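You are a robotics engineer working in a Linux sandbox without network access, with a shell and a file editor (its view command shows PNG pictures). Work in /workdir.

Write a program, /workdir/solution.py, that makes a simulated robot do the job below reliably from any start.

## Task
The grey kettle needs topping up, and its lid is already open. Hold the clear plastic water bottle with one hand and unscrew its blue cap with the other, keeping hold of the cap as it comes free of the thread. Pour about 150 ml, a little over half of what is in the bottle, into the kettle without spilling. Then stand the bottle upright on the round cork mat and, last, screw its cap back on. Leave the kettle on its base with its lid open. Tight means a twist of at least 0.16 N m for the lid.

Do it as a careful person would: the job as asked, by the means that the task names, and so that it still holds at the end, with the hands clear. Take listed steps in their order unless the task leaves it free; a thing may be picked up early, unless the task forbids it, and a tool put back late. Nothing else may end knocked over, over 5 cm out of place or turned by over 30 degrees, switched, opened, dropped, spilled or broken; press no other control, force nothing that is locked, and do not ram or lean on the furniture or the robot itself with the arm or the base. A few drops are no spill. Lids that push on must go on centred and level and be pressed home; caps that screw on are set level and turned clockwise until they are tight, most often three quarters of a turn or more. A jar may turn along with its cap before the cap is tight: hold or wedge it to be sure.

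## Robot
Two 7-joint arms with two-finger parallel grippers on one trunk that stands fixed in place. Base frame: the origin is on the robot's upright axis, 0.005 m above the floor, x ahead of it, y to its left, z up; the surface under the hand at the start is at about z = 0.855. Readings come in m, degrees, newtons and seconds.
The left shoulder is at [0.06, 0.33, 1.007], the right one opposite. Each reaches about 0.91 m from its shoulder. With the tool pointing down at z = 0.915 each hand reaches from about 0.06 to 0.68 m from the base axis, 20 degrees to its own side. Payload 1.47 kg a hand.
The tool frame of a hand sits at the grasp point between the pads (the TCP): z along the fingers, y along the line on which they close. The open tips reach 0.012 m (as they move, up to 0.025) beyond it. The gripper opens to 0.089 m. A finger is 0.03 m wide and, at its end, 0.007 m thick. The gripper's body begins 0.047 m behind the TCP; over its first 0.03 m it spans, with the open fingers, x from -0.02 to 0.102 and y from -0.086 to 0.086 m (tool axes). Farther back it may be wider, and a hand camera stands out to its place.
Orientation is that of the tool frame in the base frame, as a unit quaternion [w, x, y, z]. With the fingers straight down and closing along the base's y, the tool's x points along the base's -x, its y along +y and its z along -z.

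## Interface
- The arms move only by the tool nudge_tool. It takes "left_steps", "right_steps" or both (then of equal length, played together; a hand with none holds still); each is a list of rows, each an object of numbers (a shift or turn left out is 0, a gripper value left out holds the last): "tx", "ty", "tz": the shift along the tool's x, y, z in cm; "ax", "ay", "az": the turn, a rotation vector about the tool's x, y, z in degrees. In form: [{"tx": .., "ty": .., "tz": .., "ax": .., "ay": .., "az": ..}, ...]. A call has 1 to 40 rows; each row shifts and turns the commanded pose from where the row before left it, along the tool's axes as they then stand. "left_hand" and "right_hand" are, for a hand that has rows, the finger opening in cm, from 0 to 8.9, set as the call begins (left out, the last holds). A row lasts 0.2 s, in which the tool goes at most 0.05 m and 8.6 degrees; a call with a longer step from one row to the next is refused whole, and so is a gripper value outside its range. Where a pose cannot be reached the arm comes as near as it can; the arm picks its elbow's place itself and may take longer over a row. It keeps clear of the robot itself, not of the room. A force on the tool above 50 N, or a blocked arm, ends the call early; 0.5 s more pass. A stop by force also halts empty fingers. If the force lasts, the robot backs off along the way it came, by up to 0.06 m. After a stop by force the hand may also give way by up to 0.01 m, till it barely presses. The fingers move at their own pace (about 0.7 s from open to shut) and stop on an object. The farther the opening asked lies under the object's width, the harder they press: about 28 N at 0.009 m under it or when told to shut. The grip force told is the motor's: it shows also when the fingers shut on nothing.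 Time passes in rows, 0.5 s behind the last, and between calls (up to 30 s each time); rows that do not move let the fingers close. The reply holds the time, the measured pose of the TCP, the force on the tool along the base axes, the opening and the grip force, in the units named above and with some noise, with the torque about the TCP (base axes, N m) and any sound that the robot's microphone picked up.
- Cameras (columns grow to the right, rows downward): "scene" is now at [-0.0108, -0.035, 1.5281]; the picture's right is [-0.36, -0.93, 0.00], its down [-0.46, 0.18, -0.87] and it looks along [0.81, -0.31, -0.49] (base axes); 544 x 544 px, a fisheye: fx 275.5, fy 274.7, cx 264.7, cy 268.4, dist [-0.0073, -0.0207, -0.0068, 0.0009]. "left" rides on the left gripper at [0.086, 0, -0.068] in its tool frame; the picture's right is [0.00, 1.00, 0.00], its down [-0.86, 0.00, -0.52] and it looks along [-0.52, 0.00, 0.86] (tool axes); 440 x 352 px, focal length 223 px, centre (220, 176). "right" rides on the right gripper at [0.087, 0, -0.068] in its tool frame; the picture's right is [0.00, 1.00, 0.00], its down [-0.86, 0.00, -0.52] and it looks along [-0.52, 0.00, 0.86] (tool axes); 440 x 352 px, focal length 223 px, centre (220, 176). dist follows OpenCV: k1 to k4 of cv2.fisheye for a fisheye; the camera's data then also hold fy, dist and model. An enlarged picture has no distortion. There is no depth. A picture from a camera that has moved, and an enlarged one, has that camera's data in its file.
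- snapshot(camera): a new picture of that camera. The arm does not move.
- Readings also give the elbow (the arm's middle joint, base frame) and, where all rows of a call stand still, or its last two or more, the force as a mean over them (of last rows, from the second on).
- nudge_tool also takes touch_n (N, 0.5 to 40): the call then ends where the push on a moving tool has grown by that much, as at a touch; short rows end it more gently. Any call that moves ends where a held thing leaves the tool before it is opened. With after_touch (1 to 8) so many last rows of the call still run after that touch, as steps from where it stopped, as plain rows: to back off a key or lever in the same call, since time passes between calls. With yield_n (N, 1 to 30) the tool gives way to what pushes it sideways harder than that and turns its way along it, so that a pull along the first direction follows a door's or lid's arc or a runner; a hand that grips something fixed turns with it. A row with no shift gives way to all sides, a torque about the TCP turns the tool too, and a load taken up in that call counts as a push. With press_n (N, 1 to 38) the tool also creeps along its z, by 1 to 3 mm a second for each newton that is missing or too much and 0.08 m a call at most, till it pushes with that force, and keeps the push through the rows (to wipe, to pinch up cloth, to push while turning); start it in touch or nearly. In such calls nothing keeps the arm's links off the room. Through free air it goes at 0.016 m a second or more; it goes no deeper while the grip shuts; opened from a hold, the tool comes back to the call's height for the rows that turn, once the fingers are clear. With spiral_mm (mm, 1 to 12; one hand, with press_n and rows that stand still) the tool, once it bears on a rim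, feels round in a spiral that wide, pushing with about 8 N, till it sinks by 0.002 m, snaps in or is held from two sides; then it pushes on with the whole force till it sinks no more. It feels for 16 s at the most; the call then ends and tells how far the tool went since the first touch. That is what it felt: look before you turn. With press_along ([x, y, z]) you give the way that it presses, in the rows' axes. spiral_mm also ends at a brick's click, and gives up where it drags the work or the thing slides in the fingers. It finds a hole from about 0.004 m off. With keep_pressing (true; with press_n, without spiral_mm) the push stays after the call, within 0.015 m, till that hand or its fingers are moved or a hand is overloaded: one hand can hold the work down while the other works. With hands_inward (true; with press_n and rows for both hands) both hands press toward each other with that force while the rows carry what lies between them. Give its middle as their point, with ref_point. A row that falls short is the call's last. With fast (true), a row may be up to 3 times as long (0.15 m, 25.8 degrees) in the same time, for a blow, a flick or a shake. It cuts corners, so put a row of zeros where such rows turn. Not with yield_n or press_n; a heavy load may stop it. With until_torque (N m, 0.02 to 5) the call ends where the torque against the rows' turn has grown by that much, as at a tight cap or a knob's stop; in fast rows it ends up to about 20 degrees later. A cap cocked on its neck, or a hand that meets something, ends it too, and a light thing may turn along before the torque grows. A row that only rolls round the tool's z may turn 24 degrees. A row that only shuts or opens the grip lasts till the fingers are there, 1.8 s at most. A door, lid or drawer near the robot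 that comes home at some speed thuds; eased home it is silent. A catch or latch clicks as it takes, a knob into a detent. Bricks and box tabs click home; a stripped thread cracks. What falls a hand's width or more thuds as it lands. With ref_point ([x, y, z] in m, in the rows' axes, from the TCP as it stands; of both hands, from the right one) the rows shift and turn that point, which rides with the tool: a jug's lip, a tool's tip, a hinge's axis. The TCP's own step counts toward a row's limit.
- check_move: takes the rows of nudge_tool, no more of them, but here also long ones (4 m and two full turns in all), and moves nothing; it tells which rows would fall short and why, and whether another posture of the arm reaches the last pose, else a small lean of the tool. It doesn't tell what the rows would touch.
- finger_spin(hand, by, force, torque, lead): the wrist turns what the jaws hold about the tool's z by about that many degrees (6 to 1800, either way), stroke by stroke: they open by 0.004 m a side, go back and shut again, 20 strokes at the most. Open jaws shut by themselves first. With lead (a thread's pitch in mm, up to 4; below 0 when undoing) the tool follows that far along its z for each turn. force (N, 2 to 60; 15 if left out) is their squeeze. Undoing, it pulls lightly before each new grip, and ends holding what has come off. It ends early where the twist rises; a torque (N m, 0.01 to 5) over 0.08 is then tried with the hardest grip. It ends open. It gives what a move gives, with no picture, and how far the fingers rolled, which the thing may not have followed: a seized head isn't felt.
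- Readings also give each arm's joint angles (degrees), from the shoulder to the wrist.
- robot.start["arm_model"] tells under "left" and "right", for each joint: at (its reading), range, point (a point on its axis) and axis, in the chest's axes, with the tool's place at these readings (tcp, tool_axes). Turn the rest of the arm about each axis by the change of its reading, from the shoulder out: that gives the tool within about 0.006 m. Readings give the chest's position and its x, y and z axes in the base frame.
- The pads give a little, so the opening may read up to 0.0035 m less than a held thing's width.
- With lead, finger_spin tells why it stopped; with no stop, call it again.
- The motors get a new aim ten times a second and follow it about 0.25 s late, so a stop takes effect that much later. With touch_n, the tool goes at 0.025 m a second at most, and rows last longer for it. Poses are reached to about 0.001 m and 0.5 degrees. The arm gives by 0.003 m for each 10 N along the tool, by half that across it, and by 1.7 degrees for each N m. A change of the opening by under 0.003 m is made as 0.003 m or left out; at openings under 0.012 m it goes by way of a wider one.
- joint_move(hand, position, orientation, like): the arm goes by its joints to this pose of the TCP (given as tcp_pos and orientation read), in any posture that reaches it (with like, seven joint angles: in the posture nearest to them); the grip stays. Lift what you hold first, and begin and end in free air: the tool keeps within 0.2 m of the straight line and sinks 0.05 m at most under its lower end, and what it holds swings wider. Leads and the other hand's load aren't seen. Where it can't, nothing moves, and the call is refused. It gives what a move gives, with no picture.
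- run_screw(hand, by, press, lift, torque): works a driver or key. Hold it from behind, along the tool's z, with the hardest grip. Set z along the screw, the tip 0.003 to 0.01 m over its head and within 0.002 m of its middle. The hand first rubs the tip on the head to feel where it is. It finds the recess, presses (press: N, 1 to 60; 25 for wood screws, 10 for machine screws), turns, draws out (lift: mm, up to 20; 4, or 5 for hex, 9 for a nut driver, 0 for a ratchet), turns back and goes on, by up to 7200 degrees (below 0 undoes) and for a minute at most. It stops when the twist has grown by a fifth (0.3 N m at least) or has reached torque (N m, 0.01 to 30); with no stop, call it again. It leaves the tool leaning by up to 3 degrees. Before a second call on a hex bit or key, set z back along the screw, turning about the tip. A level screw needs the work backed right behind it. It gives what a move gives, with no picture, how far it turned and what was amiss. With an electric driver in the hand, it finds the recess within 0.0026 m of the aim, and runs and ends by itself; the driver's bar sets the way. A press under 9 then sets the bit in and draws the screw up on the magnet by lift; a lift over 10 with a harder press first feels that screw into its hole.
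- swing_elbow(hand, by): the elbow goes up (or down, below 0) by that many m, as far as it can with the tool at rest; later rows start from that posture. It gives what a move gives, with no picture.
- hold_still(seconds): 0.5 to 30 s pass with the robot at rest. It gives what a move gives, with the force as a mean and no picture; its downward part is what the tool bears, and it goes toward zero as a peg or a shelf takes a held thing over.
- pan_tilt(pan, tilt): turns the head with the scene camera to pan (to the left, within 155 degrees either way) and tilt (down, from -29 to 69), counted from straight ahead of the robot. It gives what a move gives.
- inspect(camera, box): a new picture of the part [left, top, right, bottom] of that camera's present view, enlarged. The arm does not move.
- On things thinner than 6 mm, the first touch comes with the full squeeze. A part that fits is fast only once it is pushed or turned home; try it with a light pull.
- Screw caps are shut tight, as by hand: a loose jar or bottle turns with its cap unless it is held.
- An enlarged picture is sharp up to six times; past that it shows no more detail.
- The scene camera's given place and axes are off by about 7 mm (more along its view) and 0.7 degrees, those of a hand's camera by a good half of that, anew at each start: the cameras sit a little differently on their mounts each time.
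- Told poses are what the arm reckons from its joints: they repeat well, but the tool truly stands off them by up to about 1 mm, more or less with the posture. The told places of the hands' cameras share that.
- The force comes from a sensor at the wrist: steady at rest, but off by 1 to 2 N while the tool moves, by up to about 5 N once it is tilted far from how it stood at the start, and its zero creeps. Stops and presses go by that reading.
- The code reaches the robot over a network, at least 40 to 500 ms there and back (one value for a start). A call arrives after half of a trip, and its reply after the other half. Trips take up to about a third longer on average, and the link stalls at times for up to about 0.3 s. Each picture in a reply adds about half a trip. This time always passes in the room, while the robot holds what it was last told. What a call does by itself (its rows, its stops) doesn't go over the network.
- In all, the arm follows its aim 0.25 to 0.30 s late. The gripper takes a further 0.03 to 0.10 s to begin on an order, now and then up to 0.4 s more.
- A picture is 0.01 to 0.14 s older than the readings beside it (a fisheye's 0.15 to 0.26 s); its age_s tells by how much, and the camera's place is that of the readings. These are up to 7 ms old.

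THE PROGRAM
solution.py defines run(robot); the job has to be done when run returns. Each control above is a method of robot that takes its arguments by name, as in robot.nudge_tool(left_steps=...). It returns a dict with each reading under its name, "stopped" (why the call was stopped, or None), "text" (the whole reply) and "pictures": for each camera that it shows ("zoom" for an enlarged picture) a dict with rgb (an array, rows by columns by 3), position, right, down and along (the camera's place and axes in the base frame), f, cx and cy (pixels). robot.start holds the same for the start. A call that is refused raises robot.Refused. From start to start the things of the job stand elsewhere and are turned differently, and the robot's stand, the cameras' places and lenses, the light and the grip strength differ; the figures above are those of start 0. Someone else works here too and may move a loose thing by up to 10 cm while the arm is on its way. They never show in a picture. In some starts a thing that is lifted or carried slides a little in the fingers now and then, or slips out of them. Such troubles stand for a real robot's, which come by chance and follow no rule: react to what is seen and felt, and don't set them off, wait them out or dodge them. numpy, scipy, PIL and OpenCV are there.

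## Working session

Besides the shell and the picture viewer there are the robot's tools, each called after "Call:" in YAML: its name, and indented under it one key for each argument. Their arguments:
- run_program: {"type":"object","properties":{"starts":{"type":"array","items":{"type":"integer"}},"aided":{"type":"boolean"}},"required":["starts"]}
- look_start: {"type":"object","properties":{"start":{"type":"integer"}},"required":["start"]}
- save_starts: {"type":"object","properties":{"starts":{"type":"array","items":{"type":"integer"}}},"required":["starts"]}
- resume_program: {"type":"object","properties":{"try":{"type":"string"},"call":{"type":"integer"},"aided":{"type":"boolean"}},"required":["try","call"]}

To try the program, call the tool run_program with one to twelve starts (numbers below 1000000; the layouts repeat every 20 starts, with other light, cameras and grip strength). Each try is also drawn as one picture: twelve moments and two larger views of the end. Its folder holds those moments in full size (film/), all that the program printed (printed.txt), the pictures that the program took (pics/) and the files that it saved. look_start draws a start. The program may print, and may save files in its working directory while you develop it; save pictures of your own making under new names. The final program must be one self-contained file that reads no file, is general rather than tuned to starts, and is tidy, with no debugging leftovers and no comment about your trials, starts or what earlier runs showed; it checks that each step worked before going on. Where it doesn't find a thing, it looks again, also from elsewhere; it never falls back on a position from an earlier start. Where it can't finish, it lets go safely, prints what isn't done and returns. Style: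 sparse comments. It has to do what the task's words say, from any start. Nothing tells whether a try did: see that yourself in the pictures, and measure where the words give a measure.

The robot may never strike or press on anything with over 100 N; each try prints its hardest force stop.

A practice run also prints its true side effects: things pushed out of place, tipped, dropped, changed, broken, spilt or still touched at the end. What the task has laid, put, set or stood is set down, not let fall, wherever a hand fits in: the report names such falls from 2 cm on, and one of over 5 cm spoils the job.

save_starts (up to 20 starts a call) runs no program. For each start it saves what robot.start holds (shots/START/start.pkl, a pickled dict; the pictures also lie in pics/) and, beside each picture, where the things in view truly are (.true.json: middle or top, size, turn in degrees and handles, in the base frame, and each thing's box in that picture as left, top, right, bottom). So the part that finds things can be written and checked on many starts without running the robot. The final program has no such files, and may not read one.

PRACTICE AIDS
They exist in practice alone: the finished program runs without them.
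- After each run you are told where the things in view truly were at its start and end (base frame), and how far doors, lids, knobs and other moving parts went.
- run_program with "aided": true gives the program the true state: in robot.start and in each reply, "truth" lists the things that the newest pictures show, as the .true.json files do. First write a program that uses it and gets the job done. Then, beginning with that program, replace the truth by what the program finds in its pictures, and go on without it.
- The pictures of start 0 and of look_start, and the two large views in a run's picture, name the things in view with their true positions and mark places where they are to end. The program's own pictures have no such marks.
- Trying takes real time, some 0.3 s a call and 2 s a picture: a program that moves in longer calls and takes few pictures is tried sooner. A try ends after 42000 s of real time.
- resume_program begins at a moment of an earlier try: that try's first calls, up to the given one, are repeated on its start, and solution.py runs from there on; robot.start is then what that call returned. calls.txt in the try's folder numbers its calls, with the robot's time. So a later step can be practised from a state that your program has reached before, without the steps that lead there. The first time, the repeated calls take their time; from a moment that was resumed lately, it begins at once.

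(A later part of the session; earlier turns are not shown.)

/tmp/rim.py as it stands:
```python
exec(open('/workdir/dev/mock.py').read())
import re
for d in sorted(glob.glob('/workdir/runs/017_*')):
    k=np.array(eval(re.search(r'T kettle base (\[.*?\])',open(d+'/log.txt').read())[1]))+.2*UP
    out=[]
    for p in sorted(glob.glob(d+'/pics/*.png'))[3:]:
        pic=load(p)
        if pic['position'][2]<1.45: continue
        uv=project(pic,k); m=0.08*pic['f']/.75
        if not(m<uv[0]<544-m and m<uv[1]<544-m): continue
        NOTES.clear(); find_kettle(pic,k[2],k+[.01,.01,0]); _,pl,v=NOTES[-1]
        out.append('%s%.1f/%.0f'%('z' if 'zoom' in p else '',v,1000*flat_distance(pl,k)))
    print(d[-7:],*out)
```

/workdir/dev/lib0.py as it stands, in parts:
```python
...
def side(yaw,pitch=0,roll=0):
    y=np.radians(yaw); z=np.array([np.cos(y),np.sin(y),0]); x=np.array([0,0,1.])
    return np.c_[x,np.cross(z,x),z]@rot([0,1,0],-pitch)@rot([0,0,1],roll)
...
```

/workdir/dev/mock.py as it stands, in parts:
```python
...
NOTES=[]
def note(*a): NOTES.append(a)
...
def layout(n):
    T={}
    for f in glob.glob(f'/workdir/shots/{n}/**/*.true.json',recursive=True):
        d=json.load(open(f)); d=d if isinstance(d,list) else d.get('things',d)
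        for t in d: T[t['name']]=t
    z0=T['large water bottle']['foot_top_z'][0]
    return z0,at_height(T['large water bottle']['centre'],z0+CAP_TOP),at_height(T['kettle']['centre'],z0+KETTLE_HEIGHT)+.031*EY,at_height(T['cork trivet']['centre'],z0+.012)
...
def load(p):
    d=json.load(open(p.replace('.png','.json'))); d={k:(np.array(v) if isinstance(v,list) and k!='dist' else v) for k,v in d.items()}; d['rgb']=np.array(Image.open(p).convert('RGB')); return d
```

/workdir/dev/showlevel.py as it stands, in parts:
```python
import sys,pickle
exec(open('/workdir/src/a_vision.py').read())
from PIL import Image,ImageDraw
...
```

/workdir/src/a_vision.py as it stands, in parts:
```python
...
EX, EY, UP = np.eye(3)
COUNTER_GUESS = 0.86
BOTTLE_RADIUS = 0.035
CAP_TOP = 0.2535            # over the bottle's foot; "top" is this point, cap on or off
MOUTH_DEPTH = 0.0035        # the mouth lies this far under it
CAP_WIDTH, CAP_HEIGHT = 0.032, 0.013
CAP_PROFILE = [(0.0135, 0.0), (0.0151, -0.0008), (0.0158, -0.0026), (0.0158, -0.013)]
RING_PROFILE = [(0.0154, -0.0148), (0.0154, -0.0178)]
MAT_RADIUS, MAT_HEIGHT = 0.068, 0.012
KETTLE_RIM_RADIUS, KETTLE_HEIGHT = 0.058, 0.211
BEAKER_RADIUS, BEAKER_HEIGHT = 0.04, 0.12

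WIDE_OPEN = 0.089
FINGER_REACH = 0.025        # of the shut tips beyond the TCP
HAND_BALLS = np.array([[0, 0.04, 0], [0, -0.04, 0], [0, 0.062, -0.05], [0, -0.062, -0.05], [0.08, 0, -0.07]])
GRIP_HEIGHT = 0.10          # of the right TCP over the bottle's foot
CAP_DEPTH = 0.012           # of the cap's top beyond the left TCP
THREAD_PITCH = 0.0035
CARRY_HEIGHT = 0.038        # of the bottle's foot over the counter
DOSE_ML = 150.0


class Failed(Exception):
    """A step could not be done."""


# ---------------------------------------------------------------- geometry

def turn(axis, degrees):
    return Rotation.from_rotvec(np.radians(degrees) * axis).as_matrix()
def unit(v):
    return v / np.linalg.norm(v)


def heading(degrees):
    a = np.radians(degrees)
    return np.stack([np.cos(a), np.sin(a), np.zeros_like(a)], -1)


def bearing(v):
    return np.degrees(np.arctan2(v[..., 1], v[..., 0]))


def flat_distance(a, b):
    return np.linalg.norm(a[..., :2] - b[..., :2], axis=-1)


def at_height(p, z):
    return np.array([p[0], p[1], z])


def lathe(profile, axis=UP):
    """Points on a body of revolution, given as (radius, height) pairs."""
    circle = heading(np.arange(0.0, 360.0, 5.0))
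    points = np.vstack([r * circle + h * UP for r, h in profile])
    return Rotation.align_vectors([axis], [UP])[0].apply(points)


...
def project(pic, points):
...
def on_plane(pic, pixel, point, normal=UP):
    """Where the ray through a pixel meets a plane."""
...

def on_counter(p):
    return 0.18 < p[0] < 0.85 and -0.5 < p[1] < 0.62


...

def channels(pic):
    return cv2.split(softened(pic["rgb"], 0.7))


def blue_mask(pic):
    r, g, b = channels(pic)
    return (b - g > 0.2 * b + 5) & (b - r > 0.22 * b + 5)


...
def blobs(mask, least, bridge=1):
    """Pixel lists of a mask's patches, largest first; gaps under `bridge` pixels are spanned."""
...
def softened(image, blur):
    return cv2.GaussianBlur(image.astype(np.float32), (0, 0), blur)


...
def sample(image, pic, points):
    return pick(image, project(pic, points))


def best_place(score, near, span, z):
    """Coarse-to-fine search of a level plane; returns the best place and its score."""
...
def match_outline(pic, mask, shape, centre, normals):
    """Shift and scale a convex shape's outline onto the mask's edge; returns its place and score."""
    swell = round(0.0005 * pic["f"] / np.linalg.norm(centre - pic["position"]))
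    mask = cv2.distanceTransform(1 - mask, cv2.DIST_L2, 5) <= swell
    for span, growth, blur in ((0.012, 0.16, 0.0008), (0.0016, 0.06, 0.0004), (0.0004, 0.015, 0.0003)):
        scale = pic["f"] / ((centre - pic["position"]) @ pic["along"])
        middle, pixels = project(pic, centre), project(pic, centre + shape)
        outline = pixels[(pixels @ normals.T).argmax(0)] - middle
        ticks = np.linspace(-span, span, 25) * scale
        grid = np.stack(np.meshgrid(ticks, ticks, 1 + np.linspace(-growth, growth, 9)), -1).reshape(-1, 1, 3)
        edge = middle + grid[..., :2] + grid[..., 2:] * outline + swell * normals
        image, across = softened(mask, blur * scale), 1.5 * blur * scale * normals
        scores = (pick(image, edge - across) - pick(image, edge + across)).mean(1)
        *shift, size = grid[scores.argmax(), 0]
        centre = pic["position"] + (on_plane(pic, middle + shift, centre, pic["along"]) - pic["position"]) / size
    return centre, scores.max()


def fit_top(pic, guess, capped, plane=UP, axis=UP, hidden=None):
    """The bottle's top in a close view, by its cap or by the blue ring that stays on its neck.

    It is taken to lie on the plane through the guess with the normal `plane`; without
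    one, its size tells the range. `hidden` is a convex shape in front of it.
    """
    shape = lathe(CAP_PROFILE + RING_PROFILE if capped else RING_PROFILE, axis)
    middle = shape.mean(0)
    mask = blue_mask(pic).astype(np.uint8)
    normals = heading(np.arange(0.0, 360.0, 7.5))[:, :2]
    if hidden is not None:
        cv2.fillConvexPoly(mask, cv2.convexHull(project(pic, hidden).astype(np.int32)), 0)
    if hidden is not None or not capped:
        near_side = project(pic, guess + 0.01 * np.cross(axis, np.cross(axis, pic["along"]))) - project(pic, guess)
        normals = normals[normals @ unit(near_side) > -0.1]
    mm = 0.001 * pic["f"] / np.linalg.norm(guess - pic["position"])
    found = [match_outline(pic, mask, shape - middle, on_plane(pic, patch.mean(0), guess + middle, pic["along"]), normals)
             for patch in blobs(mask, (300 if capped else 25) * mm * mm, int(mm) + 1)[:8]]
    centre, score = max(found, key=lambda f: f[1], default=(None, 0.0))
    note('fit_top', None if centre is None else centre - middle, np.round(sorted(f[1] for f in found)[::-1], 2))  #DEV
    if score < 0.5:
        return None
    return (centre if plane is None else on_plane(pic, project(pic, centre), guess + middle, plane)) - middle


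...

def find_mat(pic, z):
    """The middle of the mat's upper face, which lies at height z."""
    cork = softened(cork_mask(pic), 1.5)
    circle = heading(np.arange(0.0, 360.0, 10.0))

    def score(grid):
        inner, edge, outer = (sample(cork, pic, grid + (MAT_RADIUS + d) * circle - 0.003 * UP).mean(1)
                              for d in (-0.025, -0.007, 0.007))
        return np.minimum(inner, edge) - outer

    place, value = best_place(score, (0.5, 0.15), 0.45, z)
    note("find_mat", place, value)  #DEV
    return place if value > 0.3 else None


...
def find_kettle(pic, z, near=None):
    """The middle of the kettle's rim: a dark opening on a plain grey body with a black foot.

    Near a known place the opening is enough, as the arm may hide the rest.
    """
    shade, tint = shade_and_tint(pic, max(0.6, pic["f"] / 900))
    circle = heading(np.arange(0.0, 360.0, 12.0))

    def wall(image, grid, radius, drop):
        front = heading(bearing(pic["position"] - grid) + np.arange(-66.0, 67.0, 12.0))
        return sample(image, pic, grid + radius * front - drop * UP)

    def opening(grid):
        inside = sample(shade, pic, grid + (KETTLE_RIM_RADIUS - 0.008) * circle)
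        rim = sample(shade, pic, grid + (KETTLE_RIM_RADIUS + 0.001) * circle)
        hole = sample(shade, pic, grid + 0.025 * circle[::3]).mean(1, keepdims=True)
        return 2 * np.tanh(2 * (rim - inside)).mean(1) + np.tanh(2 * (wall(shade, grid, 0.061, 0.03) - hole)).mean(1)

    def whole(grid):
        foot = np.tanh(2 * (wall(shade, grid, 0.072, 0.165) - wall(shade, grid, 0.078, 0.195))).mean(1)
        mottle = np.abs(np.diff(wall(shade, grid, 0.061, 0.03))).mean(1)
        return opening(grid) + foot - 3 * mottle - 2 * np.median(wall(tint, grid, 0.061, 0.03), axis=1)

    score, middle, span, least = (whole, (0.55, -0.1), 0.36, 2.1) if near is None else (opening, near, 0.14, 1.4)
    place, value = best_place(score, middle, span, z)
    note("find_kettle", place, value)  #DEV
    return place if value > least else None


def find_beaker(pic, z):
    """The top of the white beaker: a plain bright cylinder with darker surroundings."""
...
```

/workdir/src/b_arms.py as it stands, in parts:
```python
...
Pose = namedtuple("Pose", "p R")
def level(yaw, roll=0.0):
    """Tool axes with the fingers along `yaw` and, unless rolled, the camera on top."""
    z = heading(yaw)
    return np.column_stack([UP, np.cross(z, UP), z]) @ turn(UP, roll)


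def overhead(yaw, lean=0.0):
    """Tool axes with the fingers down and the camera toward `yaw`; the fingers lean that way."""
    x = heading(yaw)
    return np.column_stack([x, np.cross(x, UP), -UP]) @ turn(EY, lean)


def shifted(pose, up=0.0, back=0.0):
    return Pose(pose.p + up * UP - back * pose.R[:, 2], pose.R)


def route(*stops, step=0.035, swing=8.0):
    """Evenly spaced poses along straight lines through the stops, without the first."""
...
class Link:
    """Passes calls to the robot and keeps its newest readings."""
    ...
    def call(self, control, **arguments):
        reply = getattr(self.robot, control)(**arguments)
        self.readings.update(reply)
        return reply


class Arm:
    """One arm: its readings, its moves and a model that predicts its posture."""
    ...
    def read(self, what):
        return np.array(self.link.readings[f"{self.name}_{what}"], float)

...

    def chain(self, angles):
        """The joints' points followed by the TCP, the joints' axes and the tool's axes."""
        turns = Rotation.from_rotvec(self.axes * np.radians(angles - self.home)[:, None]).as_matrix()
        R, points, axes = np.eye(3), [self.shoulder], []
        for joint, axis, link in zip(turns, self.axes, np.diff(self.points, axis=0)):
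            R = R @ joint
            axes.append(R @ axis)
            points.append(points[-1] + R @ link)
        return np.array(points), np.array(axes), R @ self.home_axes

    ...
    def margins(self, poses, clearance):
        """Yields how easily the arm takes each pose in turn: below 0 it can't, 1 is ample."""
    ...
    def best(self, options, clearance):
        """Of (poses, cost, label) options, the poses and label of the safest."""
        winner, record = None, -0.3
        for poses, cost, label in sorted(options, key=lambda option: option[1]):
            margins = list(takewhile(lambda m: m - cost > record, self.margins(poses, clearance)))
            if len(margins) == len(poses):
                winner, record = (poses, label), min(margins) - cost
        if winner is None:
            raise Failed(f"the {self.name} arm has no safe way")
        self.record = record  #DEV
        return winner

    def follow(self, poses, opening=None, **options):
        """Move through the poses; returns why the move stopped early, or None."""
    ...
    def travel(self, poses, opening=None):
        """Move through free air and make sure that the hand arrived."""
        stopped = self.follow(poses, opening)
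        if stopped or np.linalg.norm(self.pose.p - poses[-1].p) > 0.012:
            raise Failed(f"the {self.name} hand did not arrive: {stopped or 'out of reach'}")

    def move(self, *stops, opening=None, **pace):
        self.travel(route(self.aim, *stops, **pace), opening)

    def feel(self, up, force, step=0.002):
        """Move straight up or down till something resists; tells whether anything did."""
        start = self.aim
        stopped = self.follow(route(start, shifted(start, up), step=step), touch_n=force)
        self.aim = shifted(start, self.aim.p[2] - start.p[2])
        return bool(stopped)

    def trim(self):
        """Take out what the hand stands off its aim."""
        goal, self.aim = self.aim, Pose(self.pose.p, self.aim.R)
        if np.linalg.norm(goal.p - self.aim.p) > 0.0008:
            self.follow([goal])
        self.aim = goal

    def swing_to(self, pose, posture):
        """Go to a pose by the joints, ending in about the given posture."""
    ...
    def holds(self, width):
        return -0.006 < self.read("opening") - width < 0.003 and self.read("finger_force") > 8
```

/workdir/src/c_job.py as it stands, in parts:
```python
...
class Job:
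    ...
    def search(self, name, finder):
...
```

```bash
cd /workdir && python3 - <<'E'
s=open('src/a_vision.py').read()
s=s.replace('''        return 2 * np.tanh(2 * (rim - inside)).mean(1) + np.tanh(2 * (wall(shade, grid, 0.061, 0.03) - hole)).mean(1)
''','''        edge = np.tanh(2 * (rim - inside))
        return (edge.mean(1) + np.percentile(edge, 25, axis=1)
                + np.tanh(2 * (wall(shade, grid, 0.061, 0.03) - hole)).mean(1))
''')
open('src/a_vision.py','w').write(s)
E
python3 /tmp/rim.py; cat > /tmp/rim2.py <<'E'
exec(open('/workdir/dev/mock.py').read())
out=[]
for d in sorted(glob.glob('/workdir/shots/*')):
    n=int(d.split('/')[-1]); z0,top,k,mat=layout(n); pic=pickle.load(open(d+'/start.pkl','rb'))['pictures']['scene']
    NOTES.clear(); find_kettle(pic,k[2]); find_kettle(pic,k[2],k+.01)
    out.append('%d:'%n+' '.join('%.1f/%.0f'%(v,1000*flat_distance(pl,k)) for _,pl,v in NOTES))
print(*out,sep=' | ')
import re
out=[]
for d in sorted(glob.glob('/workdir/runs/017_*')):
    k=np.array(eval(re.search(r'T kettle base (\[.*?\])',open(d+'/log.txt').read())[1]))+.2*UP
    ps=sorted(glob.glob(d+'/pics/*scene.png')); NOTES.clear()
    for p in (ps[1],ps[-2],ps[-1]): find_kettle(load(p),k[2])
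    out.append(d[-2:]+':'+' '.join('%.1f/%.0f'%(v,1000*flat_distance(pl,k)) for _,pl,v in NOTES))
print(*out,sep=' | ')
E
python3 /tmp/rim2.py
```

```text
_start0 2.4/9 z2.7/7 2.5/8 2.5/8 2.6/8 z2.6/8 z2.7/8 z1.7/6 2.7/8 2.6/8 1.3/9 1.3/12 1.2/164
start42 2.5/3 z2.7/1 2.5/3 2.5/3 2.5/2 z2.6/2 z2.7/1 z1.6/5 2.5/3 2.5/3 2.5/3
start43 2.7/19 z2.8/18 2.8/19 2.7/19 1.6/126 1.4/136
start45 2.6/6 z2.7/9 2.6/6 2.6/8 2.7/8 z2.7/9 z2.7/9 z1.5/3 2.7/8 2.7/8 2.7/8
start46 2.5/24 z2.2/21 2.5/24 2.5/24 2.6/23 z2.2/23 z2.1/22 z1.6/118 2.6/22 2.6/22 2.6/24
start48 2.2/35 z2.3/34 2.2/34 2.2/33 2.5/34 z2.4/34 z2.4/34 z2.3/36 z2.3/36 z1.4/126 z2.4/34 2.5/35 2.5/35 2.5/35 2.4/34
start52 2.7/11 z2.7/12 2.7/11 2.7/11 2.7/12 z2.6/12 z2.7/9 z1.7/8 2.8/11 2.7/10 2.3/9
start53 2.5/5 z2.6/6 2.6/5 2.6/6 2.7/6 z2.7/6 z2.6/6 z2.7/6 z1.5/136 z2.6/6 2.7/6 2.7/5 1.5/130
start54 2.5/7 z2.6/7 2.4/8 2.4/7 2.6/7 z2.7/5 z2.7/5 z2.7/5 z1.6/3 z2.6/5 2.5/7 2.3/6 1.3/139
start56 2.6/13 z2.6/14 2.7/13 2.6/13 2.6/15 z2.6/15 z2.7/15 z1.6/15 2.6/15 2.6/15 1.6/18
start58 2.8/6 z2.7/4 2.8/4 2.8/6 2.7/6 z2.7/4 z2.7/4 z2.7/5 z1.7/5 z2.7/4 2.8/4 2.7/5 1.4/146
_start7 2.5/11 z2.7/10 2.5/11 2.5/11 2.4/10 z2.6/11 z2.6/10 z1.9/7 2.4/10 2.3/8 1.5/111
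0:2.7/5 2.1/7 | 1:0.9/169 1.2/173 | 10:1.7/18 1.4/19 | 11:2.3/29 1.8/30 | 12:2.9/5 2.3/5 | 13:2.2/5 1.5/5 | 14:2.5/19 2.4/19 | 15:3.0/6 2.4/6 | 16:2.9/7 2.3/12 | 17:3.0/19 2.5/19 | 18:3.0/17 2.5/17 | 19:2.5/18 2.3/18 | 2:3.4/8 2.7/8 | 3:2.1/11 1.5/11 | 4:2.4/9 2.2/9 | 5:2.4/5 1.8/5 | 6:2.4/17 1.6/18 | 7:3.1/21 2.4/22 | 8:1.2/236 1.5/153
t0:3.1/12 1.2/268 1.3/223 | 42:3.1/3 2.9/3 2.3/3 | 43:3.5/18 1.6/127 1.7/198 | 45:3.2/8 2.2/9 2.2/10 | 46:2.9/24 3.0/24 3.0/24 | 48:2.9/33 2.2/35 2.9/34 | 52:3.2/11 2.5/11 2.5/9 | 53:3.0/6 1.9/5 1.1/5 | 54:2.5/7 2.0/6 1.3/177 | 56:3.4/13 2.2/15 1.7/18 | 58:3.3/4 2.3/5 1.5/243 | t7:3.2/11 1.9/8 1.7/253
```

```bash
cd /workdir && python3 - <<'E'
s=open('src/a_vision.py').read()
s=s.replace('''    score, middle, span, least = (whole, (0.55, -0.1), 0.36, 2.1) if near is None else (opening, near, 0.14, 1.4)
    place, value = best_place(score, middle, span, z)
''','''    place, value = best_place(whole, (0.55, -0.1), 0.36, z) if near is None else best_place(opening, near, 0.14, z)
''').replace("return place if value > least else None","return place if value > 1.85 else None")
s=s.replace('''MOUTH_DEPTH = 0.0035        # the mouth lies this far under it
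''','')
s=s.replace('''class Failed(Exception):
    """A step could not be done."""
''','''class Failed(Exception):
    """A step could not be done."""


class Slipped(Failed):
    """What a hand held has fallen, or needs a new grip."""
''')
old=s[s.index('def fit_top('):s.index('def find_mat(')]
new='''def fit_patch(pic, mask, shape, guess, least, normals=OUTWARD):
    """The best match of a shape to the mask's patches of at least that many square millimetres."""
    mm = 0.001 * pixels_per_metre(pic, guess)
    found = [match_outline(pic, mask, shape, on_plane(pic, patch.mean(0), guess, pic["along"]), normals)
             for patch in blobs(mask, least * mm * mm, int(mm) + 1)[:8]]
    return max(found, key=lambda f: f[1], default=(None, 0.0))


def fit_top(pic, guess, capped, plane=UP, axis=UP, hidden=None):
    """The bottle's top in a close view, by its cap or by the blue ring that stays on its neck.

    It is taken to lie on the plane through the guess with the normal `plane`; without
    one, its size tells the range. `hidden` is a convex shape in front of it.
    """
    shape = lathe(CAP_PROFILE + RING_PROFILE if capped else RING_PROFILE, axis)
    middle, mask, normals = shape.mean(0), blue_mask(pic), OUTWARD
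    if hidden is not None:
        cv2.fillConvexPoly(mask, cv2.convexHull(project(pic, hidden).astype(np.int32)), 0)
    if hidden is not None or not capped:
        near_side = project(pic, guess + 0.01 * np.cross(axis, np.cross(axis, pic["along"]))) - project(pic, guess)
        normals = normals[normals @ unit(near_side) > -0.1]
    centre, score = fit_patch(pic, mask, shape - middle, guess + middle, 300 if capped else 25, normals)
    note('fit_top', None if centre is None else centre - middle, score)  #DEV
    if score < 0.5:
        return None
    return (centre if plane is None else on_plane(pic, project(pic, centre), guess + middle, plane)) - middle


def fit_cap(pic, guess):
    """Where the loose cap lies on the ground of the guess, and its axis.

    The axis points up if the closed end does, down if the hollow shows and is level for a cap on its side.
    """
    mask, drum = blue_mask(pic), [(0.0156, -0.006), (0.0156, 0.006)]
    centre, score, axis = max(((*fit_patch(pic, mask, lathe(drum, axis), guess + 0.01 * UP, 250), axis)
                               for axis in (UP, *heading(np.arange(0.0, 180.0, 10.0)))), key=lambda f: f[1])
    note('fit_cap', centre, score, axis)  #DEV
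    if score < 0.55:
        return None, None
    middle = 0.5 * (CAP_HEIGHT if axis[2] else CAP_WIDTH) * UP
    place = on_plane(pic, project(pic, centre), guess + middle) - middle
    rim, within = (sample(np.log(channels(pic)[2] + 10), pic, place + lathe([(r, CAP_HEIGHT)])[None])
                   for r in (0.0145, 0.012))
    note('rim', np.median(rim - within))  #DEV
    return place, -axis if np.median(rim - within) > 0.08 else axis


def wears_cap(pic, top):
    """Whether a solid blue patch, not just the thin ring, lies at the bottle's top."""
    depth = cv2.distanceTransform(blue_mask(pic), cv2.DIST_L2, 5) / pixels_per_metre(pic, top)
    note('wears_cap', sample(depth, pic, top + lathe([(0.004, -0.005), (0.011, -0.005)])[None]).max())  #DEV
    return sample(depth, pic, top + lathe([(0.004, -0.005), (0.011, -0.005)])[None]).max() > 0.006


def find_blue(pic, z, over_label):
    """Places at height z of blue patches as wide as the cap, the likeliest first."""
    mask = blue_mask(pic)
    blue, found = np.argwhere(mask)[:, ::-1], []
    for patch in blobs(mask, 4):
        place = at_height(on_plane(pic, patch.mean(0), (z - 0.01 if over_label else z + 0.01) * UP), z)
        width = CAP_WIDTH * pixels_per_metre(pic, place)
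        label = np.linalg.norm(blue - project(pic, place - 0.15 * UP), axis=1) < 1.5 * width
        wrong_width = abs(np.log((np.ptp(patch, axis=0).max() + 1) / width))
        if on_counter(place):
            found.append((wrong_width + (over_label and label.sum() < 8), place))
    return [place for _, place in sorted(found, key=lambda f: f[0])]


'''
s=s.replace(old,new)
s=s.replace("return (b - g > 0.2 * b + 5) & (b - r > 0.22 * b + 5)","return ((b - g > 0.2 * b + 5) & (b - r > 0.22 * b + 5)).astype(np.uint8)")
s=s.replace('''    swell = round(0.0005 * pic["f"] / np.linalg.norm(centre - pic["position"]))''','''    swell = round(0.0005 * pixels_per_metre(pic, centre))''')
s=s.replace('''def on_counter(p):''','''def pixels_per_metre(pic, point):
    return float(pic["f"] / np.linalg.norm(point - pic["position"]))


def on_counter(p):''')
s=s.replace('''def channels(pic):''','''OUTWARD = heading(np.arange(0.0, 360.0, 7.5))[:, :2]


def channels(pic):''')
s=s.replace('''def flat_distance(a, b):''','''def wrapped(degrees):
    return (degrees + 180) % 360 - 180


def flat_distance(a, b):''')
s=s.replace('''def lathe(profile''','''def gap_to(posts, points):
    """How far points lie from the nearest of some upright cylinders, given as (top, radius)."""
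    outs = [np.array([flat_distance(points, top) - radius, points[:, 2] - top[2]]) for top, radius in posts]
    return np.min([np.hypot(*np.maximum(out, 0)) + np.minimum(out.max(0), 0) for out in outs], 0)


def lathe(profile''')
open('src/a_vision.py','w').write(s)

s=open('src/b_arms.py').read()
s=s.replace('''        stopped = self.follow(poses, opening)
        if stopped or''','''        stopped = self.follow(poses, opening)
        if stopped and "left the tool" in stopped:
            raise Slipped(f"the {self.name} hand lost what it held")
        if stopped or''')
s=s.replace('''    def feel(self, up,''','''    def rise_to(self, z):
        if self.aim.p[2] < z:
            self.move(Pose(at_height(self.aim.p, z), self.aim.R), step=0.025)

    def feel(self, up,''')
s=s.replace('''    def chain(self, angles):''','''    def placed(self, points):
        """Points given in the tool's frame, in the base frame."""
        return self.pose.p + points @ self.pose.R.T

    def chain(self, angles):''')
open('src/b_arms.py','w').write(s)
E
cp src/c_job.py /tmp/c_job_old.py
cat > src/c_job.py <<'E'


# --------------------------------------------------------------------- job

LEFT_REST = Pose(np.array([0.36, 0.43, 1.29]), overhead(160))
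RIGHT_REST = Pose(np.array([0.33, -0.44, 1.29]), overhead(120))
HEAD_VIEWS = [(0, 45), (25, 50), (-25, 50), (0, 30)]
TOP_IN_HAND = (CAP_TOP - GRIP_HEIGHT) * EX
SHUT_FINGERS = lathe([(0.009, -0.03), (0.009, 0.01)])
HELD_CAP = lathe([(0.018, CAP_DEPTH - 0.003), (0.02, CAP_DEPTH + CAP_HEIGHT + 0.003)])
AROUND_HELD_CAP = lathe([(0.028, 0.0), (0.028, 0.035)])
TURNING_LEAN = 55.0         # from which the left hand can give a loose cap a quarter turn
BRINK_TILT, FIRST_TILT, LAST_TILT = 82.0, 93.5, 104.0


class Job:
    def __init__(self, robot):
        self.link = Link(robot)
        self.left, self.right = Arm(self.link, "left"), Arm(self.link, "right")
        self.counter = COUNTER_GUESS
        self.head_view, self.head_camera, self.head_error = None, None, np.zeros(3)
        self.top = self.kettle = self.mat = self.beaker = None
        self.top_in_hand, self.slid = TOP_IN_HAND, False
        self.capped, self.cap_mark, self.lean = True, None, 0.0

    # Looking

    def look(self, view=HEAD_VIEWS[0]):
        if view != self.head_view:
            self.link.call("pan_tilt", pan=view[0], tilt=view[1])
            self.head_view = view
        self.head_camera = self.link.call("snapshot", camera="scene")["pictures"]["scene"]
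        return self.head

    @property
    def head(self):
        """The head's last picture, with its place corrected."""
        return {**self.head_camera, "position": self.head_camera["position"] + self.head_error}

    def close_up(self, point, radius, arm=None):
        """An enlarged picture around a point, from the arm's camera or else from the head."""
        camera = arm.camera() if arm else self.head
        size = np.array(camera["rgb"].shape[1::-1])
        half = np.clip(radius * pixels_per_metre(camera, point) / size[1], 1 / 12, 0.45) * size
        middle = np.clip(project(camera, point), half, size - half)
        box = np.r_[middle - half, middle + half].astype(int).tolist()
        pic = self.link.call("inspect", camera=arm.name if arm else "scene", box=box)["pictures"]["zoom"]
        return pic if arm else {**pic, "position": pic["position"] + self.head_error}

    def views(self):
        for view in HEAD_VIEWS:
            yield self.look(view), None
        yield self.link.call("snapshot", camera="left")["pictures"]["left"], self.left

    def search(self, name, guesses, confirm=None):
        """Try the guesses of one view after another till a closer look confirms one."""
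        for pic, arm in self.views():
            for guess in guesses(pic)[:4]:
                place = confirm(guess, arm) if confirm and guess is not None else guess
                if place is not None:
                    return place
        raise Failed(f"the {name} was not found")

    def glance_at_top(self, guess, arm=None):
        return fit_top(self.close_up(guess, 0.08, arm), guess, self.capped)

    def find_bottle(self):
        last = [] if self.top is None else [self.top]
        z = self.top[2] if last else self.counter + CAP_TOP
        return self.search("bottle", lambda pic: last + find_blue(pic, z, True), self.glance_at_top)

    def glance_at_kettle(self, guess, arm=None):
        return find_kettle(self.close_up(guess, 0.2, arm), self.counter + KETTLE_HEIGHT, guess)

    def find_kettle(self):
        z = self.counter + KETTLE_HEIGHT
        return self.search("kettle", lambda pic: [find_kettle(pic, z)], self.glance_at_kettle)

    def find_mat(self):
        return self.search("mat", lambda pic: [find_mat(pic, self.counter + MAT_HEIGHT)])

    def survey(self):
        self.left.swing_to(LEFT_REST, [-10, -20, 0, 85, 0, 115, 130])
        self.right.swing_to(RIGHT_REST, [-20, -20, 0, 85, 0, 115, -140])
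        self.kettle, self.mat = self.find_kettle(), self.find_mat()
        self.beaker = find_beaker(self.head, self.counter + BEAKER_HEIGHT)

    def sight(self, arm, ways, guess, fit):
        """Locate a thing with the hand turned in several ways, which cancels its camera's offset."""
        places, rows = [], []
        for poses in ways:
            arm.travel(poses)
            place = fit(self.close_up(guess - 0.01 * UP, 0.045, arm))
            if place is None or (places and np.linalg.norm(place - places[0]) > 0.025):
                return None
            places.append(place)
            rows.append(np.hstack([np.eye(3), arm.pose.R]))
        small_offset = np.hstack([np.zeros((3, 3)), 0.05 * np.eye(3)])
        found = np.linalg.lstsq(np.vstack([*rows, small_offset]), np.r_[np.ravel(places), 0, 0, 0], rcond=None)[0]
        note("sight", arm.name, found[:3], "bias", found[3:], "res", np.abs(np.vstack(rows) @ found - np.ravel(places)).max())  #DEV
        return found[:3]

    # Keeping clear

    def posts(self):
        """The things in the way as upright cylinders (top, radius); the kettle's spout is on its left."""
        rim = self.kettle
        posts = [(rim, 0.068), (rim - 0.12 * UP, 0.08), (rim + 0.055 * EY, 0.025), (rim - 0.1 * EY, 0.04),
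                 (rim - 0.053 * EY + 0.115 * UP, 0.05), (rim + [-0.09, -0.06, -0.15], 0.03)]
        return posts if self.beaker is None else posts + [(self.beaker, BEAKER_RADIUS)]

    def clearance(self, points):
        return np.minimum(points[:, 2] - self.counter, gap_to(self.posts(), points))

    def room_beside_bottle(self, points):
        return gap_to(self.posts() + [(self.top, 0.03), (self.top - 0.06 * UP, BOTTLE_RADIUS + 0.012)], points)

    def ground(self, place):
        return self.counter + MAT_HEIGHT * (flat_distance(place, self.mat) < MAT_RADIUS)

    def on_mat_edge(self, place, radius):
        return -radius < flat_distance(place, self.mat) - MAT_RADIUS < radius + 0.012

    def park_left(self):
        self.left.rise_to(self.top[2] + 0.06)
        self.left.travel(self.cap_route(*self.cap_place(LEFT_REST)))

    def withdraw_right(self):
        right = self.right
        right.grip(WIDE_OPEN)
        rise = self.counter + CAP_TOP + 0.08 - right.aim.p[2]
        right.move(shifted(right.aim, 0.0, 0.02), shifted(right.aim, rise, 0.05), step=0.025)

    # Taking the bottle

    def grip_yaws(self, place):
        """Directions from which the right hand might hold a bottle there, with their costs."""
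        outward = bearing(place - self.right.shoulder)
        return [(outward + a, abs(a - 24) / 200) for a in range(0, 73, 6)]

    def take_bottle(self):
        for _ in range(5):
            if self.reach_bottle() and self.grip_bottle():
                return
            self.withdraw_right()
        raise Failed("the bottle could not be gripped")

    def grip_bottle(self):
        self.right.grip(2 * BOTTLE_RADIUS - 0.014)
        self.top_in_hand, self.slid = TOP_IN_HAND, False
        return self.right.holds(2 * BOTTLE_RADIUS)

    def reach_bottle(self):
        """Bring the open right hand round the bottle; false if it is not where it was seen."""
        right, seen = self.right, self.find_bottle()

        def approach(top, yaw):
            grip = Pose(top - (CAP_TOP - GRIP_HEIGHT) * UP, level(yaw))
            return [shifted(grip, 0.11, 0.04), shifted(grip, 0.0, 0.02), grip]

        def option(yaw, cost, swing):
            views = [Pose(seen + R @ [0.085, 0, -0.05], R)
                     for R in (level(yaw + swing), level(yaw + swing - 15, 30), level(yaw + swing - 28))]
            above = shifted(views[0], max(0.0, right.aim.p[2] - views[0].p[2]))
            ways = [route(right.aim, above, views[0]), route(*views[:2]), route(*views[1:])]
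            return sum(ways, []) + route(views[2], *approach(seen, yaw)), cost, (yaw, ways)

        options = [option(yaw, cost, swing) for yaw, cost in self.grip_yaws(seen) for swing in (24, 12, 0)]
        yaw, ways = right.best(options, self.clearance)
        note("plan grip", yaw, right.record)  #DEV
        top = self.sight(right, ways, seen, lambda pic: fit_top(pic, seen, self.capped, None if self.capped else UP))
        if top is None:
            return False
        beside, low, grip = approach(top, yaw)
        for stops in ([beside], [low, grip]):
            right.move(*stops, step=0.025)
            again = self.glance_at_top(seen)
            if again is None or flat_distance(again, seen) > 0.004:
                return False
        self.top, self.counter = top, self.counter + top[2] - CAP_TOP - self.ground(top)
        self.head_error += top - on_plane(self.head, project(self.head, seen), top)
        return True

    # Carrying it

    def check_hold(self):
        """Look where the bottle's top is in the right hand's frame, and note whether it has slid."""
        pose, guess = self.right.pose, self.right.placed(self.top_in_hand)
        axis = unit(guess - pose.p)
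        for radius in (0.07, 0.16):
            pic = self.close_up(guess - 0.02 * axis, radius)
            top = fit_top(pic, guess, False, pose.R[:, 1], axis, self.left.placed(AROUND_HELD_CAP))
            if top is not None:
                seen = (top - pose.p) @ pose.R
                self.slid = np.linalg.norm(seen - TOP_IN_HAND) > 0.013
                self.top_in_hand = seen if self.slid else TOP_IN_HAND
                note("hold", seen - TOP_IN_HAND, "SLID" if self.slid else "")  #DEV
                return seen
        raise Failed("the bottle's neck is not where the hand should hold it")

    def holding(self, place, yaw):
        """The right hand's pose that carries the bottle over a place."""
        z = self.counter + CARRY_HEIGHT + CAP_TOP - np.linalg.norm(self.top_in_hand)
        return Pose(at_height(place, z), level(yaw))

    def carry_route(self, goal):
        """Poses that take the upright bottle up and to a goal, round whatever stands between."""
        start = self.right.aim
        raised = Pose(at_height(start.p, goal.p[2]), start.R)
        poses = route(raised, goal, step=0.02, swing=6.0)
        for top, radius in self.posts():
            room = min(radius + 0.095, flat_distance(goal.p, top), flat_distance(start.p, top))
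            poses = [Pose(p + max(0.0, room - flat_distance(p, top)) * heading(bearing(p - top)), R) for p, R in poses]
        return route(start, raised, *poses, step=0.03)

    def carry(self, has_moved, plan):
        """Take the bottle leg by leg to a goal, which is looked at anew before and after each leg."""
        there = False
        for _ in range(20):
            if not has_moved(there) and there:
                return
            there = self.carry_on(plan())
        raise Failed("the bottle did not get to its place")

    def carry_on(self, goal):
        """Take the bottle one leg toward a goal, with a fresh grip if it slides; true once it is there."""
        right = self.right
        rise = goal.p[2] - right.aim.p[2]
        poses = self.carry_route(goal)
        leg = route(right.aim, shifted(right.aim, rise), step=0.01) if rise > 0.008 else poses[:max(10, len(poses) - 8)]
        stopped = right.follow(leg)
        if not right.holds(2 * BOTTLE_RADIUS):
            self.top = at_height(right.pose.p, self.ground(right.pose.p) + CAP_TOP)
            self.with_cap(self.park_left)
            self.withdraw_right()
            self.take_bottle()
            return False
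        self.check_hold()
        if stopped or (self.slid and not self.on_mat_edge(right.pose.p, 0.033)):
            self.set_down()
            return False
        return rise <= 0.008 and len(leg) == len(poses)

    def set_down(self):
        """Lower the bottle till it stands, right it if it leans, and take a fresh grip."""
        right = self.right
        ground = self.ground(right.pose.p)
        gap = right.pose.p[2] + np.linalg.norm(self.top_in_hand) - CAP_TOP - ground
        if not right.feel(-max(gap, 0.0) - 0.025, 2.5, step=0.003):
            raise Failed("the bottle did not come to stand")
        for _ in range(5):
            askew = unit(self.check_hold())[2]
            if abs(askew) < 0.12:
                break
            over_foot = shifted(right.aim, back=(right.aim.p[2] - ground) * askew)
            right.follow(route(right.aim, over_foot, step=0.003), press_n=9.0, press_along=[-1, 0, 0])
            right.aim = Pose(right.pose.p, right.aim.R)
        right.grip(WIDE_OPEN)
        high, _, ahead = self.check_hold()
        note("set down", right.pose.p[2] - ground, ground + CAP_TOP - right.pose.p[2] - high)  #DEV
        self.head_error += np.clip(ground + CAP_TOP - right.pose.p[2] - high, -0.005, 0.005) * UP
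        right.move(shifted(right.aim, ground + GRIP_HEIGHT - right.aim.p[2], -ahead * self.slid), step=0.015)
        right.trim()
        if not self.grip_bottle():
            raise Failed("the bottle got away")
        self.top = right.placed(TOP_IN_HAND)

    def mat_moved(self, _):
        before, self.mat = self.mat, self.find_mat()
        return flat_distance(before, self.mat) > 0.012

    def plan_standing(self):
        inward = heading(bearing(self.right.shoulder - self.mat))
        goals = [(self.holding(self.mat + offset * inward, yaw), cost + 15 * offset)
                 for offset in (0.0, 0.01, 0.02) for yaw, cost in self.grip_yaws(self.mat)]
        return self.right.best([(self.carry_route(goal), cost, goal) for goal, cost in goals], self.clearance)

    def stand_on_mat(self):
        self.check_hold()
        self.carry(self.mat_moved, self.plan_standing)
        self.set_down()

    # Pouring

    def pouring_pose(self, yaw, tilt):
        R = level(yaw, tilt)
        upright = CARRY_HEIGHT + CAP_TOP - KETTLE_HEIGHT
        top = (self.kettle + np.interp(tilt, [0, 60], [0.175, 0.014]) * heading(yaw + 90)
               + np.interp(tilt, [0, 60, 85, 94], [upright, 0.077, 0.045, 0.04]) * UP)
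        return Pose(top - R @ self.top_in_hand, R)

    def tilting(self, yaw, first, last, swing=6.0):
        return [self.pouring_pose(yaw, t) for t in np.linspace(first, last, int(abs(last - first) / swing) + 2)[1:]]

    def tip(self, tilt, swing):
        aim = self.right.aim
        now = np.degrees(np.arctan2(-aim.R[2, 1], aim.R[2, 0]))
        self.right.travel(route(aim, *self.tilting(bearing(aim.R[:, 2]), now, tilt, swing)))

    def kettle_moved(self, must_see):
        before, seen = self.kettle, self.glance_at_kettle(self.kettle)
        if seen is not None or must_see:
            self.kettle = self.find_kettle() if seen is None else seen
        return flat_distance(before, self.kettle) > 0.015

    def plan_pour(self):
        goals = [(self.pouring_pose(yaw, 0), yaw) for yaw in range(36, 115, 6)]
        return self.right.best([(self.carry_route(goal) + self.tilting(yaw, 0, 100), abs(yaw - 60) / 200, goal)
                                for goal, yaw in goals], self.clearance)

    def pour(self):
        for _ in range(4):
            self.carry(self.kettle_moved, self.plan_pour)
            note("pour", self.kettle, bearing(self.right.aim.R[:, 2]), self.right.record)  #DEV
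            try:
                self.tip(68.0, 6.0)
                self.tip(BRINK_TILT, 3.6)
                seen = self.check_hold()
                if np.linalg.norm(seen - TOP_IN_HAND) < 0.025:
                    self.top_in_hand = seen
                    return self.dose()
            finally:
                self.tip(0.0, 6.0)
        raise Failed("the bottle keeps sliding in the hand")

    def weigh(self):
        """The time and the right hand's load in millilitres, up to an offset that each move changes."""
        reply = self.link.call("hold_still", seconds=0.5)
        return reply["time_s"], -reply["right_mean force"][2] / 0.00981

    def dose(self):
        """Tip the bottle step by step till it is lighter by the dose.

        It is weighed at rest only; what runs out during a step is reckoned from the rates before and after.
        """
        if DRY: return  #DEV
        tilt, poured, rate, now = FIRST_TILT, 0.0, 0.0, 0.0
        while tilt <= LAST_TILT:
            self.tip(tilt, 3.0)
            before, (now, load) = now, self.weigh()
            unseen = now - before
            while True:
                (before, heavier), (now, load) = (now, load), self.weigh()
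                beat, earlier_rate = now - before, rate
                rate = (heavier - load) / beat
                poured += rate * beat
                if unseen:
                    poured += earlier_rate * (unseen - beat - FLOW_LEAD) + rate * (beat + FLOW_LEAD)
                    unseen = 0.0
                missing = DOSE_ML - poured - 0.6 * rate * beat
                note("dose", tilt, "rate", round(rate, 1), "poured", round(poured), "missing", round(missing))  #DEV
                if missing < max(4.0, 0.3 * rate * beat):
                    print(f"Poured about {DOSE_ML - missing:.0f} ml.")
                    return
                if rate < 18.0 and missing > 2.5 * rate:
                    break
            tilt += np.clip((missing + 20.0 - 3.0 * rate) / ML_PER_DEGREE, 0.5, 3.0)
        raise Failed(f"only about {poured:.0f} ml came out")

    # Screwing the cap

    def cap_pose(self, point, twist):
        """The left hand with the cap's top at a point; `twist` counts from the middle of the wrist's range."""
        R = overhead(bearing(point - self.left.shoulder) + twist, self.lean)
        return Pose(point - CAP_DEPTH * R[:, 2], R)

    def cap_place(self, pose):
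        """The point and twist of a pose of the left hand."""
        point = pose.p + CAP_DEPTH * pose.R[:, 2]
        return point, wrapped(bearing(pose.R[:, 0]) - bearing(point - self.left.shoulder))

    def cap_route(self, point=None, twist=None, step=0.03, swing=7.0):
        """Poses to a new point and twist; what is left out stays."""
        here, now = self.cap_place(self.left.aim)
        point, twist = here if point is None else point, now if twist is None else twist
        swing = min(swing, 8.0) if self.lean else swing
        count = int(max(np.linalg.norm(point - here) / step, abs(twist - now) / swing)) + 2
        stops = [self.cap_pose(p, t) for p, t in zip(np.linspace(here, point, count), np.linspace(now, twist, count))]
        return route(self.left.aim, stops[1]) + route(*stops[1:], swing=max(swing, 8.5))

    def lean_for(self, place):
        """The left hand leans outward where it cannot reach the top straight from above."""
        distance = flat_distance(place, self.left.shoulder)
        return np.interp(distance, [0.61, 0.68], [14.0, 25.0]) if distance > 0.555 else 0.0

    def come_over_top(self, end, holding):
        """Centre the left hand over the bottle, at one end (-1 or 1) of the twist that it has there.

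        Returns how far it can twist either way.
        """
        left, hover = self.left, self.top + 0.04 * UP
        left.travel(self.cap_route(hover, 0.0, swing=5.0), None if holding else 0.0)
        if holding:
            self.check_cap()
        twists = np.arange(5, 80 if self.lean else 160, 5)
        sweeps = [left.margins([self.cap_pose(hover, way * t) for t in twists], self.clearance) for way in (-1, 1)]
        span = 5.0 * min(len(list(takewhile(lambda m: m > 0.25, sweep))) for sweep in sweeps)
        note("span", span, self.lean)  #DEV
        if span < 25:
            raise Failed("the left hand cannot reach the bottle's top")
        views = (self.cap_route(twist=end * t, swing=20.0) for t in (max(span - 60, -span), span))
        in_front = HELD_CAP if holding else SHUT_FINGERS
        top = self.sight(left, views, self.top,
                         lambda pic: fit_top(pic, self.top, not holding, hidden=left.placed(in_front)))
        if top is None:
            raise Failed("the bottle's top was not seen from above")
        self.top = at_height(top, self.top[2])
        return span

    def feel_top(self):
        left = self.left
        left.travel(self.cap_route(self.top + 0.03 * UP))
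        if not left.feel(-0.03, 3.0, step=0.0015):
            raise Failed("the cap was not felt")
        tip = left.placed(FINGER_REACH * UP)
        height = tip[2] - 0.5 * CAP_WIDTH * np.tan(np.radians(self.lean))
        self.top, self.counter = at_height(self.top, height), self.counter + height - self.top[2]
        note("felt", self.top)  #DEV
        left.travel(self.cap_route(self.top + 0.025 * UP))

    def grip_cap(self, rise, twist):
        """Take a fresh grip on the cap, which sits `rise` above its tight seat."""
        left = self.left
        left.grip(CAP_WIDTH + 0.018)
        left.travel(self.cap_route(self.top + rise * UP, twist, step=0.008, swing=20.0))
        left.trim()
        left.grip(CAP_WIDTH - 0.012)
        if not left.holds(CAP_WIDTH):
            raise Slipped("the cap could not be gripped")

    def unscrew(self, span):
        left = self.left
        stroke = THREAD_PITCH * span / 180
        for rise in np.arange(0.0, 3 * THREAD_PITCH, stroke):
            self.grip_cap(min(rise, THREAD_PITCH), -span)
            end = self.cap_place(left.aim)[0] + stroke * UP
            left.travel(self.cap_route(twist=8 - span, swing=3.0))
            left.travel(self.cap_route(end, span, swing=12.0))
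            self.cap_mark = self.cap_edge()
            if not left.feel(0.012, 5.0) or not left.holds(CAP_WIDTH):
                self.capped = False
                return
            left.travel(self.cap_route(end))
        raise Failed("the cap does not come off")

    def step_aside(self):
        """Hold the cap left of where the bottle will pass, low and well over the counter."""
        self.left.travel(self.cap_route(self.top + 0.04 * UP, step=0.015) if self.at_bottle() else [self.left.aim])
        y = max(self.top[1], self.mat[1], 0.24) + 0.06
        self.left.travel(self.cap_route(np.array([0.46, y, self.counter + CAP_TOP + 0.075]), 0.0))
        self.check_cap()

    def at_bottle(self):
        return np.linalg.norm(self.cap_place(self.left.aim)[0] - self.top) < 0.03

    def uncap(self):
        self.lean = max(self.lean_for(self.top), self.lean_for(self.mat))
        span = self.come_over_top(-1, holding=False)
        self.feel_top()
        self.unscrew(span)
        self.with_cap(self.step_aside)

    def screw_on(self):
        left = self.left
        if self.lean_for(self.top) > self.lean + 5:
            self.lean = self.lean_for(self.top)
            raise Slipped("the cap needs another grip to reach the bottle")
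        span = self.come_over_top(1, holding=True)
        left.travel(self.cap_route(self.top + 0.02 * UP, step=0.015))
        left.trim()
        self.check_cap()
        left.feel(-0.017, 8.0)
        note("seated", self.cap_place(left.pose)[0] - self.top)  #DEV
        for stroke in range(int(450 / span)):
            if stroke or not left.holds(CAP_WIDTH):
                self.grip_cap(min(self.cap_place(left.pose)[0][2] - self.top[2], THREAD_PITCH), span)
            down = (-UP @ left.aim.R).tolist()
            stopped = left.follow(self.cap_route(twist=-span), press_n=6.0, press_along=down, until_torque=0.25)
            if stopped:
                break
            left.aim = Pose(at_height(left.aim.p, left.pose.p[2] - 0.004), left.aim.R)
        turned = (2 * stroke + 1) * span - self.cap_place(left.pose)[1]
        note("tight", self.cap_place(left.pose)[0] - self.top, turned)  #DEV
        self.capped = True
        if not stopped or "torque" not in stopped or turned < 170:
            self.unscrew(span)
            raise Slipped("the cap did not run down its thread")
        left.grip(CAP_WIDTH + 0.018)

    def recap(self):
        self.with_cap(self.screw_on)
        self.park_left()
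        self.withdraw_right()
        if not wears_cap(self.close_up(self.top, 0.05, self.right), self.top):
            raise Failed("the capped bottle is not seen on the mat")

    # Getting a slipped cap back

    def cap_edge(self):
        """Where the held cap's far edge shows in the left hand's camera, along the tool's x."""
        left = self.left
        pic = self.close_up(left.placed(CAP_DEPTH * UP), 0.04, left)
        xs = np.arange(0.0, -0.04, -0.00025)
        blue = sample(softened(blue_mask(pic), 2.0), pic, left.placed(xs[None, :, None] * EX + CAP_DEPTH * UP))
        note("cap edge", xs[np.argmax(blue < 0.5)])  #DEV
        return xs[np.argmax(blue < 0.5)]

    def check_cap(self):
        if not self.left.holds(CAP_WIDTH) or abs(self.cap_edge() - self.cap_mark) > 0.002:
            raise Slipped("the cap slid in the fingers")

    def with_cap(self, action):
        """Do something with the cap in the left hand, and get it back whenever it slips."""
        for attempt in range(5):
            try:
                if attempt:
                    self.fetch_cap()
                return action()
            except Slipped as reason:
                print(f"Taking the cap again: {reason}.")
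        raise Failed("the cap keeps slipping")

    def fetch_cap(self):
        left = self.left
        self.park_left()
        if not left.holds(CAP_WIDTH) and wears_cap(self.close_up(self.top, 0.05), self.top):
            return self.unscrew(self.come_over_top(-1, holding=False))
        if self.right.holds(2 * BOTTLE_RADIUS):
            self.withdraw_right()
            self.right.rise_to(RIGHT_REST.p[2])
            self.right.move(RIGHT_REST)
        yaw, lean = None, self.lean
        for _ in range(8):
            if left.holds(CAP_WIDTH):
                yaw = self.lay_cap(lean - 90.0 if lean == TURNING_LEAN else lean)
            place, axis = self.find_cap()
            ready = axis[2] > 0 and not self.on_mat_edge(place, 0.02)
            lean = self.pick_cap(place, axis, yaw, self.lean if axis[2] > 0 else TURNING_LEAN)
            if ready and lean == self.lean and left.holds(CAP_WIDTH):
                self.park_left()
                return self.take_bottle()
        raise Failed("the cap could not be picked up")

    def find_cap(self):
        """Where the loose cap lies, and its axis."""
        left = self.left
        left.grip(CAP_WIDTH + 0.018)
        self.park_left()
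        rough = self.search("cap", lambda pic: find_blue(pic, self.counter, False),
                            lambda guess, arm: fit_cap(self.close_up(guess, 0.05, arm), guess)[0])
        rough = at_height(rough, self.ground(rough))
        reach = min(flat_distance(rough, left.shoulder), 0.52) * heading(bearing(rough - left.shoulder))
        hover = at_height(left.shoulder + reach, self.top[2] + 0.05)
        views = (self.cap_route(hover, twist) for twist in (70.0, -70.0, 0.0))
        place = self.sight(left, views, rough + 0.02 * UP, lambda pic: fit_cap(pic, rough)[0])
        axis = fit_cap(self.close_up(rough, 0.045, left), rough)[1]
        if place is None or axis is None:
            raise Failed("the cap was not seen from above")
        return at_height(place, rough[2]), axis

    def pick_cap(self, place, axis, last_yaw, wanted_lean):
        """Pinch the cap across its width and lift it, leaning as wanted if there is room; returns the lean."""
        left, outward = self.left, bearing(place - self.left.shoulder)
        twists = range(-90, 91, 30) if axis[2] else wrapped(bearing(axis) - outward + np.array([0, 180]))

        def option(twist, lean):
            low = shifted(pinching(place, outward + twist, lean), 0.02)
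            turning = self.cap_route(twist=twist)
            way = turning + route(turning[-1], Pose(at_height(low.p, left.aim.p[2]), low.R), low)
            undoing = not axis[2] and last_yaw is not None and abs(wrapped(outward + twist - last_yaw)) > 90
            return way, abs(twist) / 900 + 0.7 * (lean != wanted_lean or undoing), (way, lean)

        way, lean = left.best([option(t, lean) for t in twists for lean in (wanted_lean, 0.0, 28.0)],
                              self.room_beside_bottle)
        note("pick", place, axis, "lean", lean, "twist", self.cap_place(way[-1])[1], left.record)  #DEV
        left.travel(way)
        left.trim()
        left.feel(-0.03, 3.0, step=0.0015)
        left.move(shifted(left.aim, 0.003))
        left.grip(CAP_WIDTH - 0.012)
        self.cap_mark = self.cap_edge()
        left.rise_to(self.counter + 0.065)
        return lean

    def lay_cap(self, lean):
        """Put the cap down with that lean of the hand, where there is room to turn it; returns the hand's yaw."""
        left = self.left
        start, now = left.aim, self.cap_place(left.aim)[1]
        held_lean = np.degrees(np.arcsin(start.R[2, 0]))

        def option(spot, twist):
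            yaw = bearing(spot - left.shoulder) + twist
            across = [Pose(p, overhead(bearing(p - left.shoulder) + t, held_lean))
                      for p, t in zip(np.linspace(start.p, at_height(spot, start.p[2]), 4), np.linspace(now, twist, 4))]
            way = route(start, *across[1:], Pose(spot, across[-1].R), Pose(spot, overhead(yaw, lean)), step=0.03)
            later = route(way[-1], Pose(spot, overhead(yaw, TURNING_LEAN)))
            return way + later, 0.3 * flat_distance(spot, start.p), (way, yaw)

        spots = [np.array([x, y, self.counter + 0.06]) for x in (0.42, 0.5) for y in np.arange(0.03, 0.44, 0.1)]
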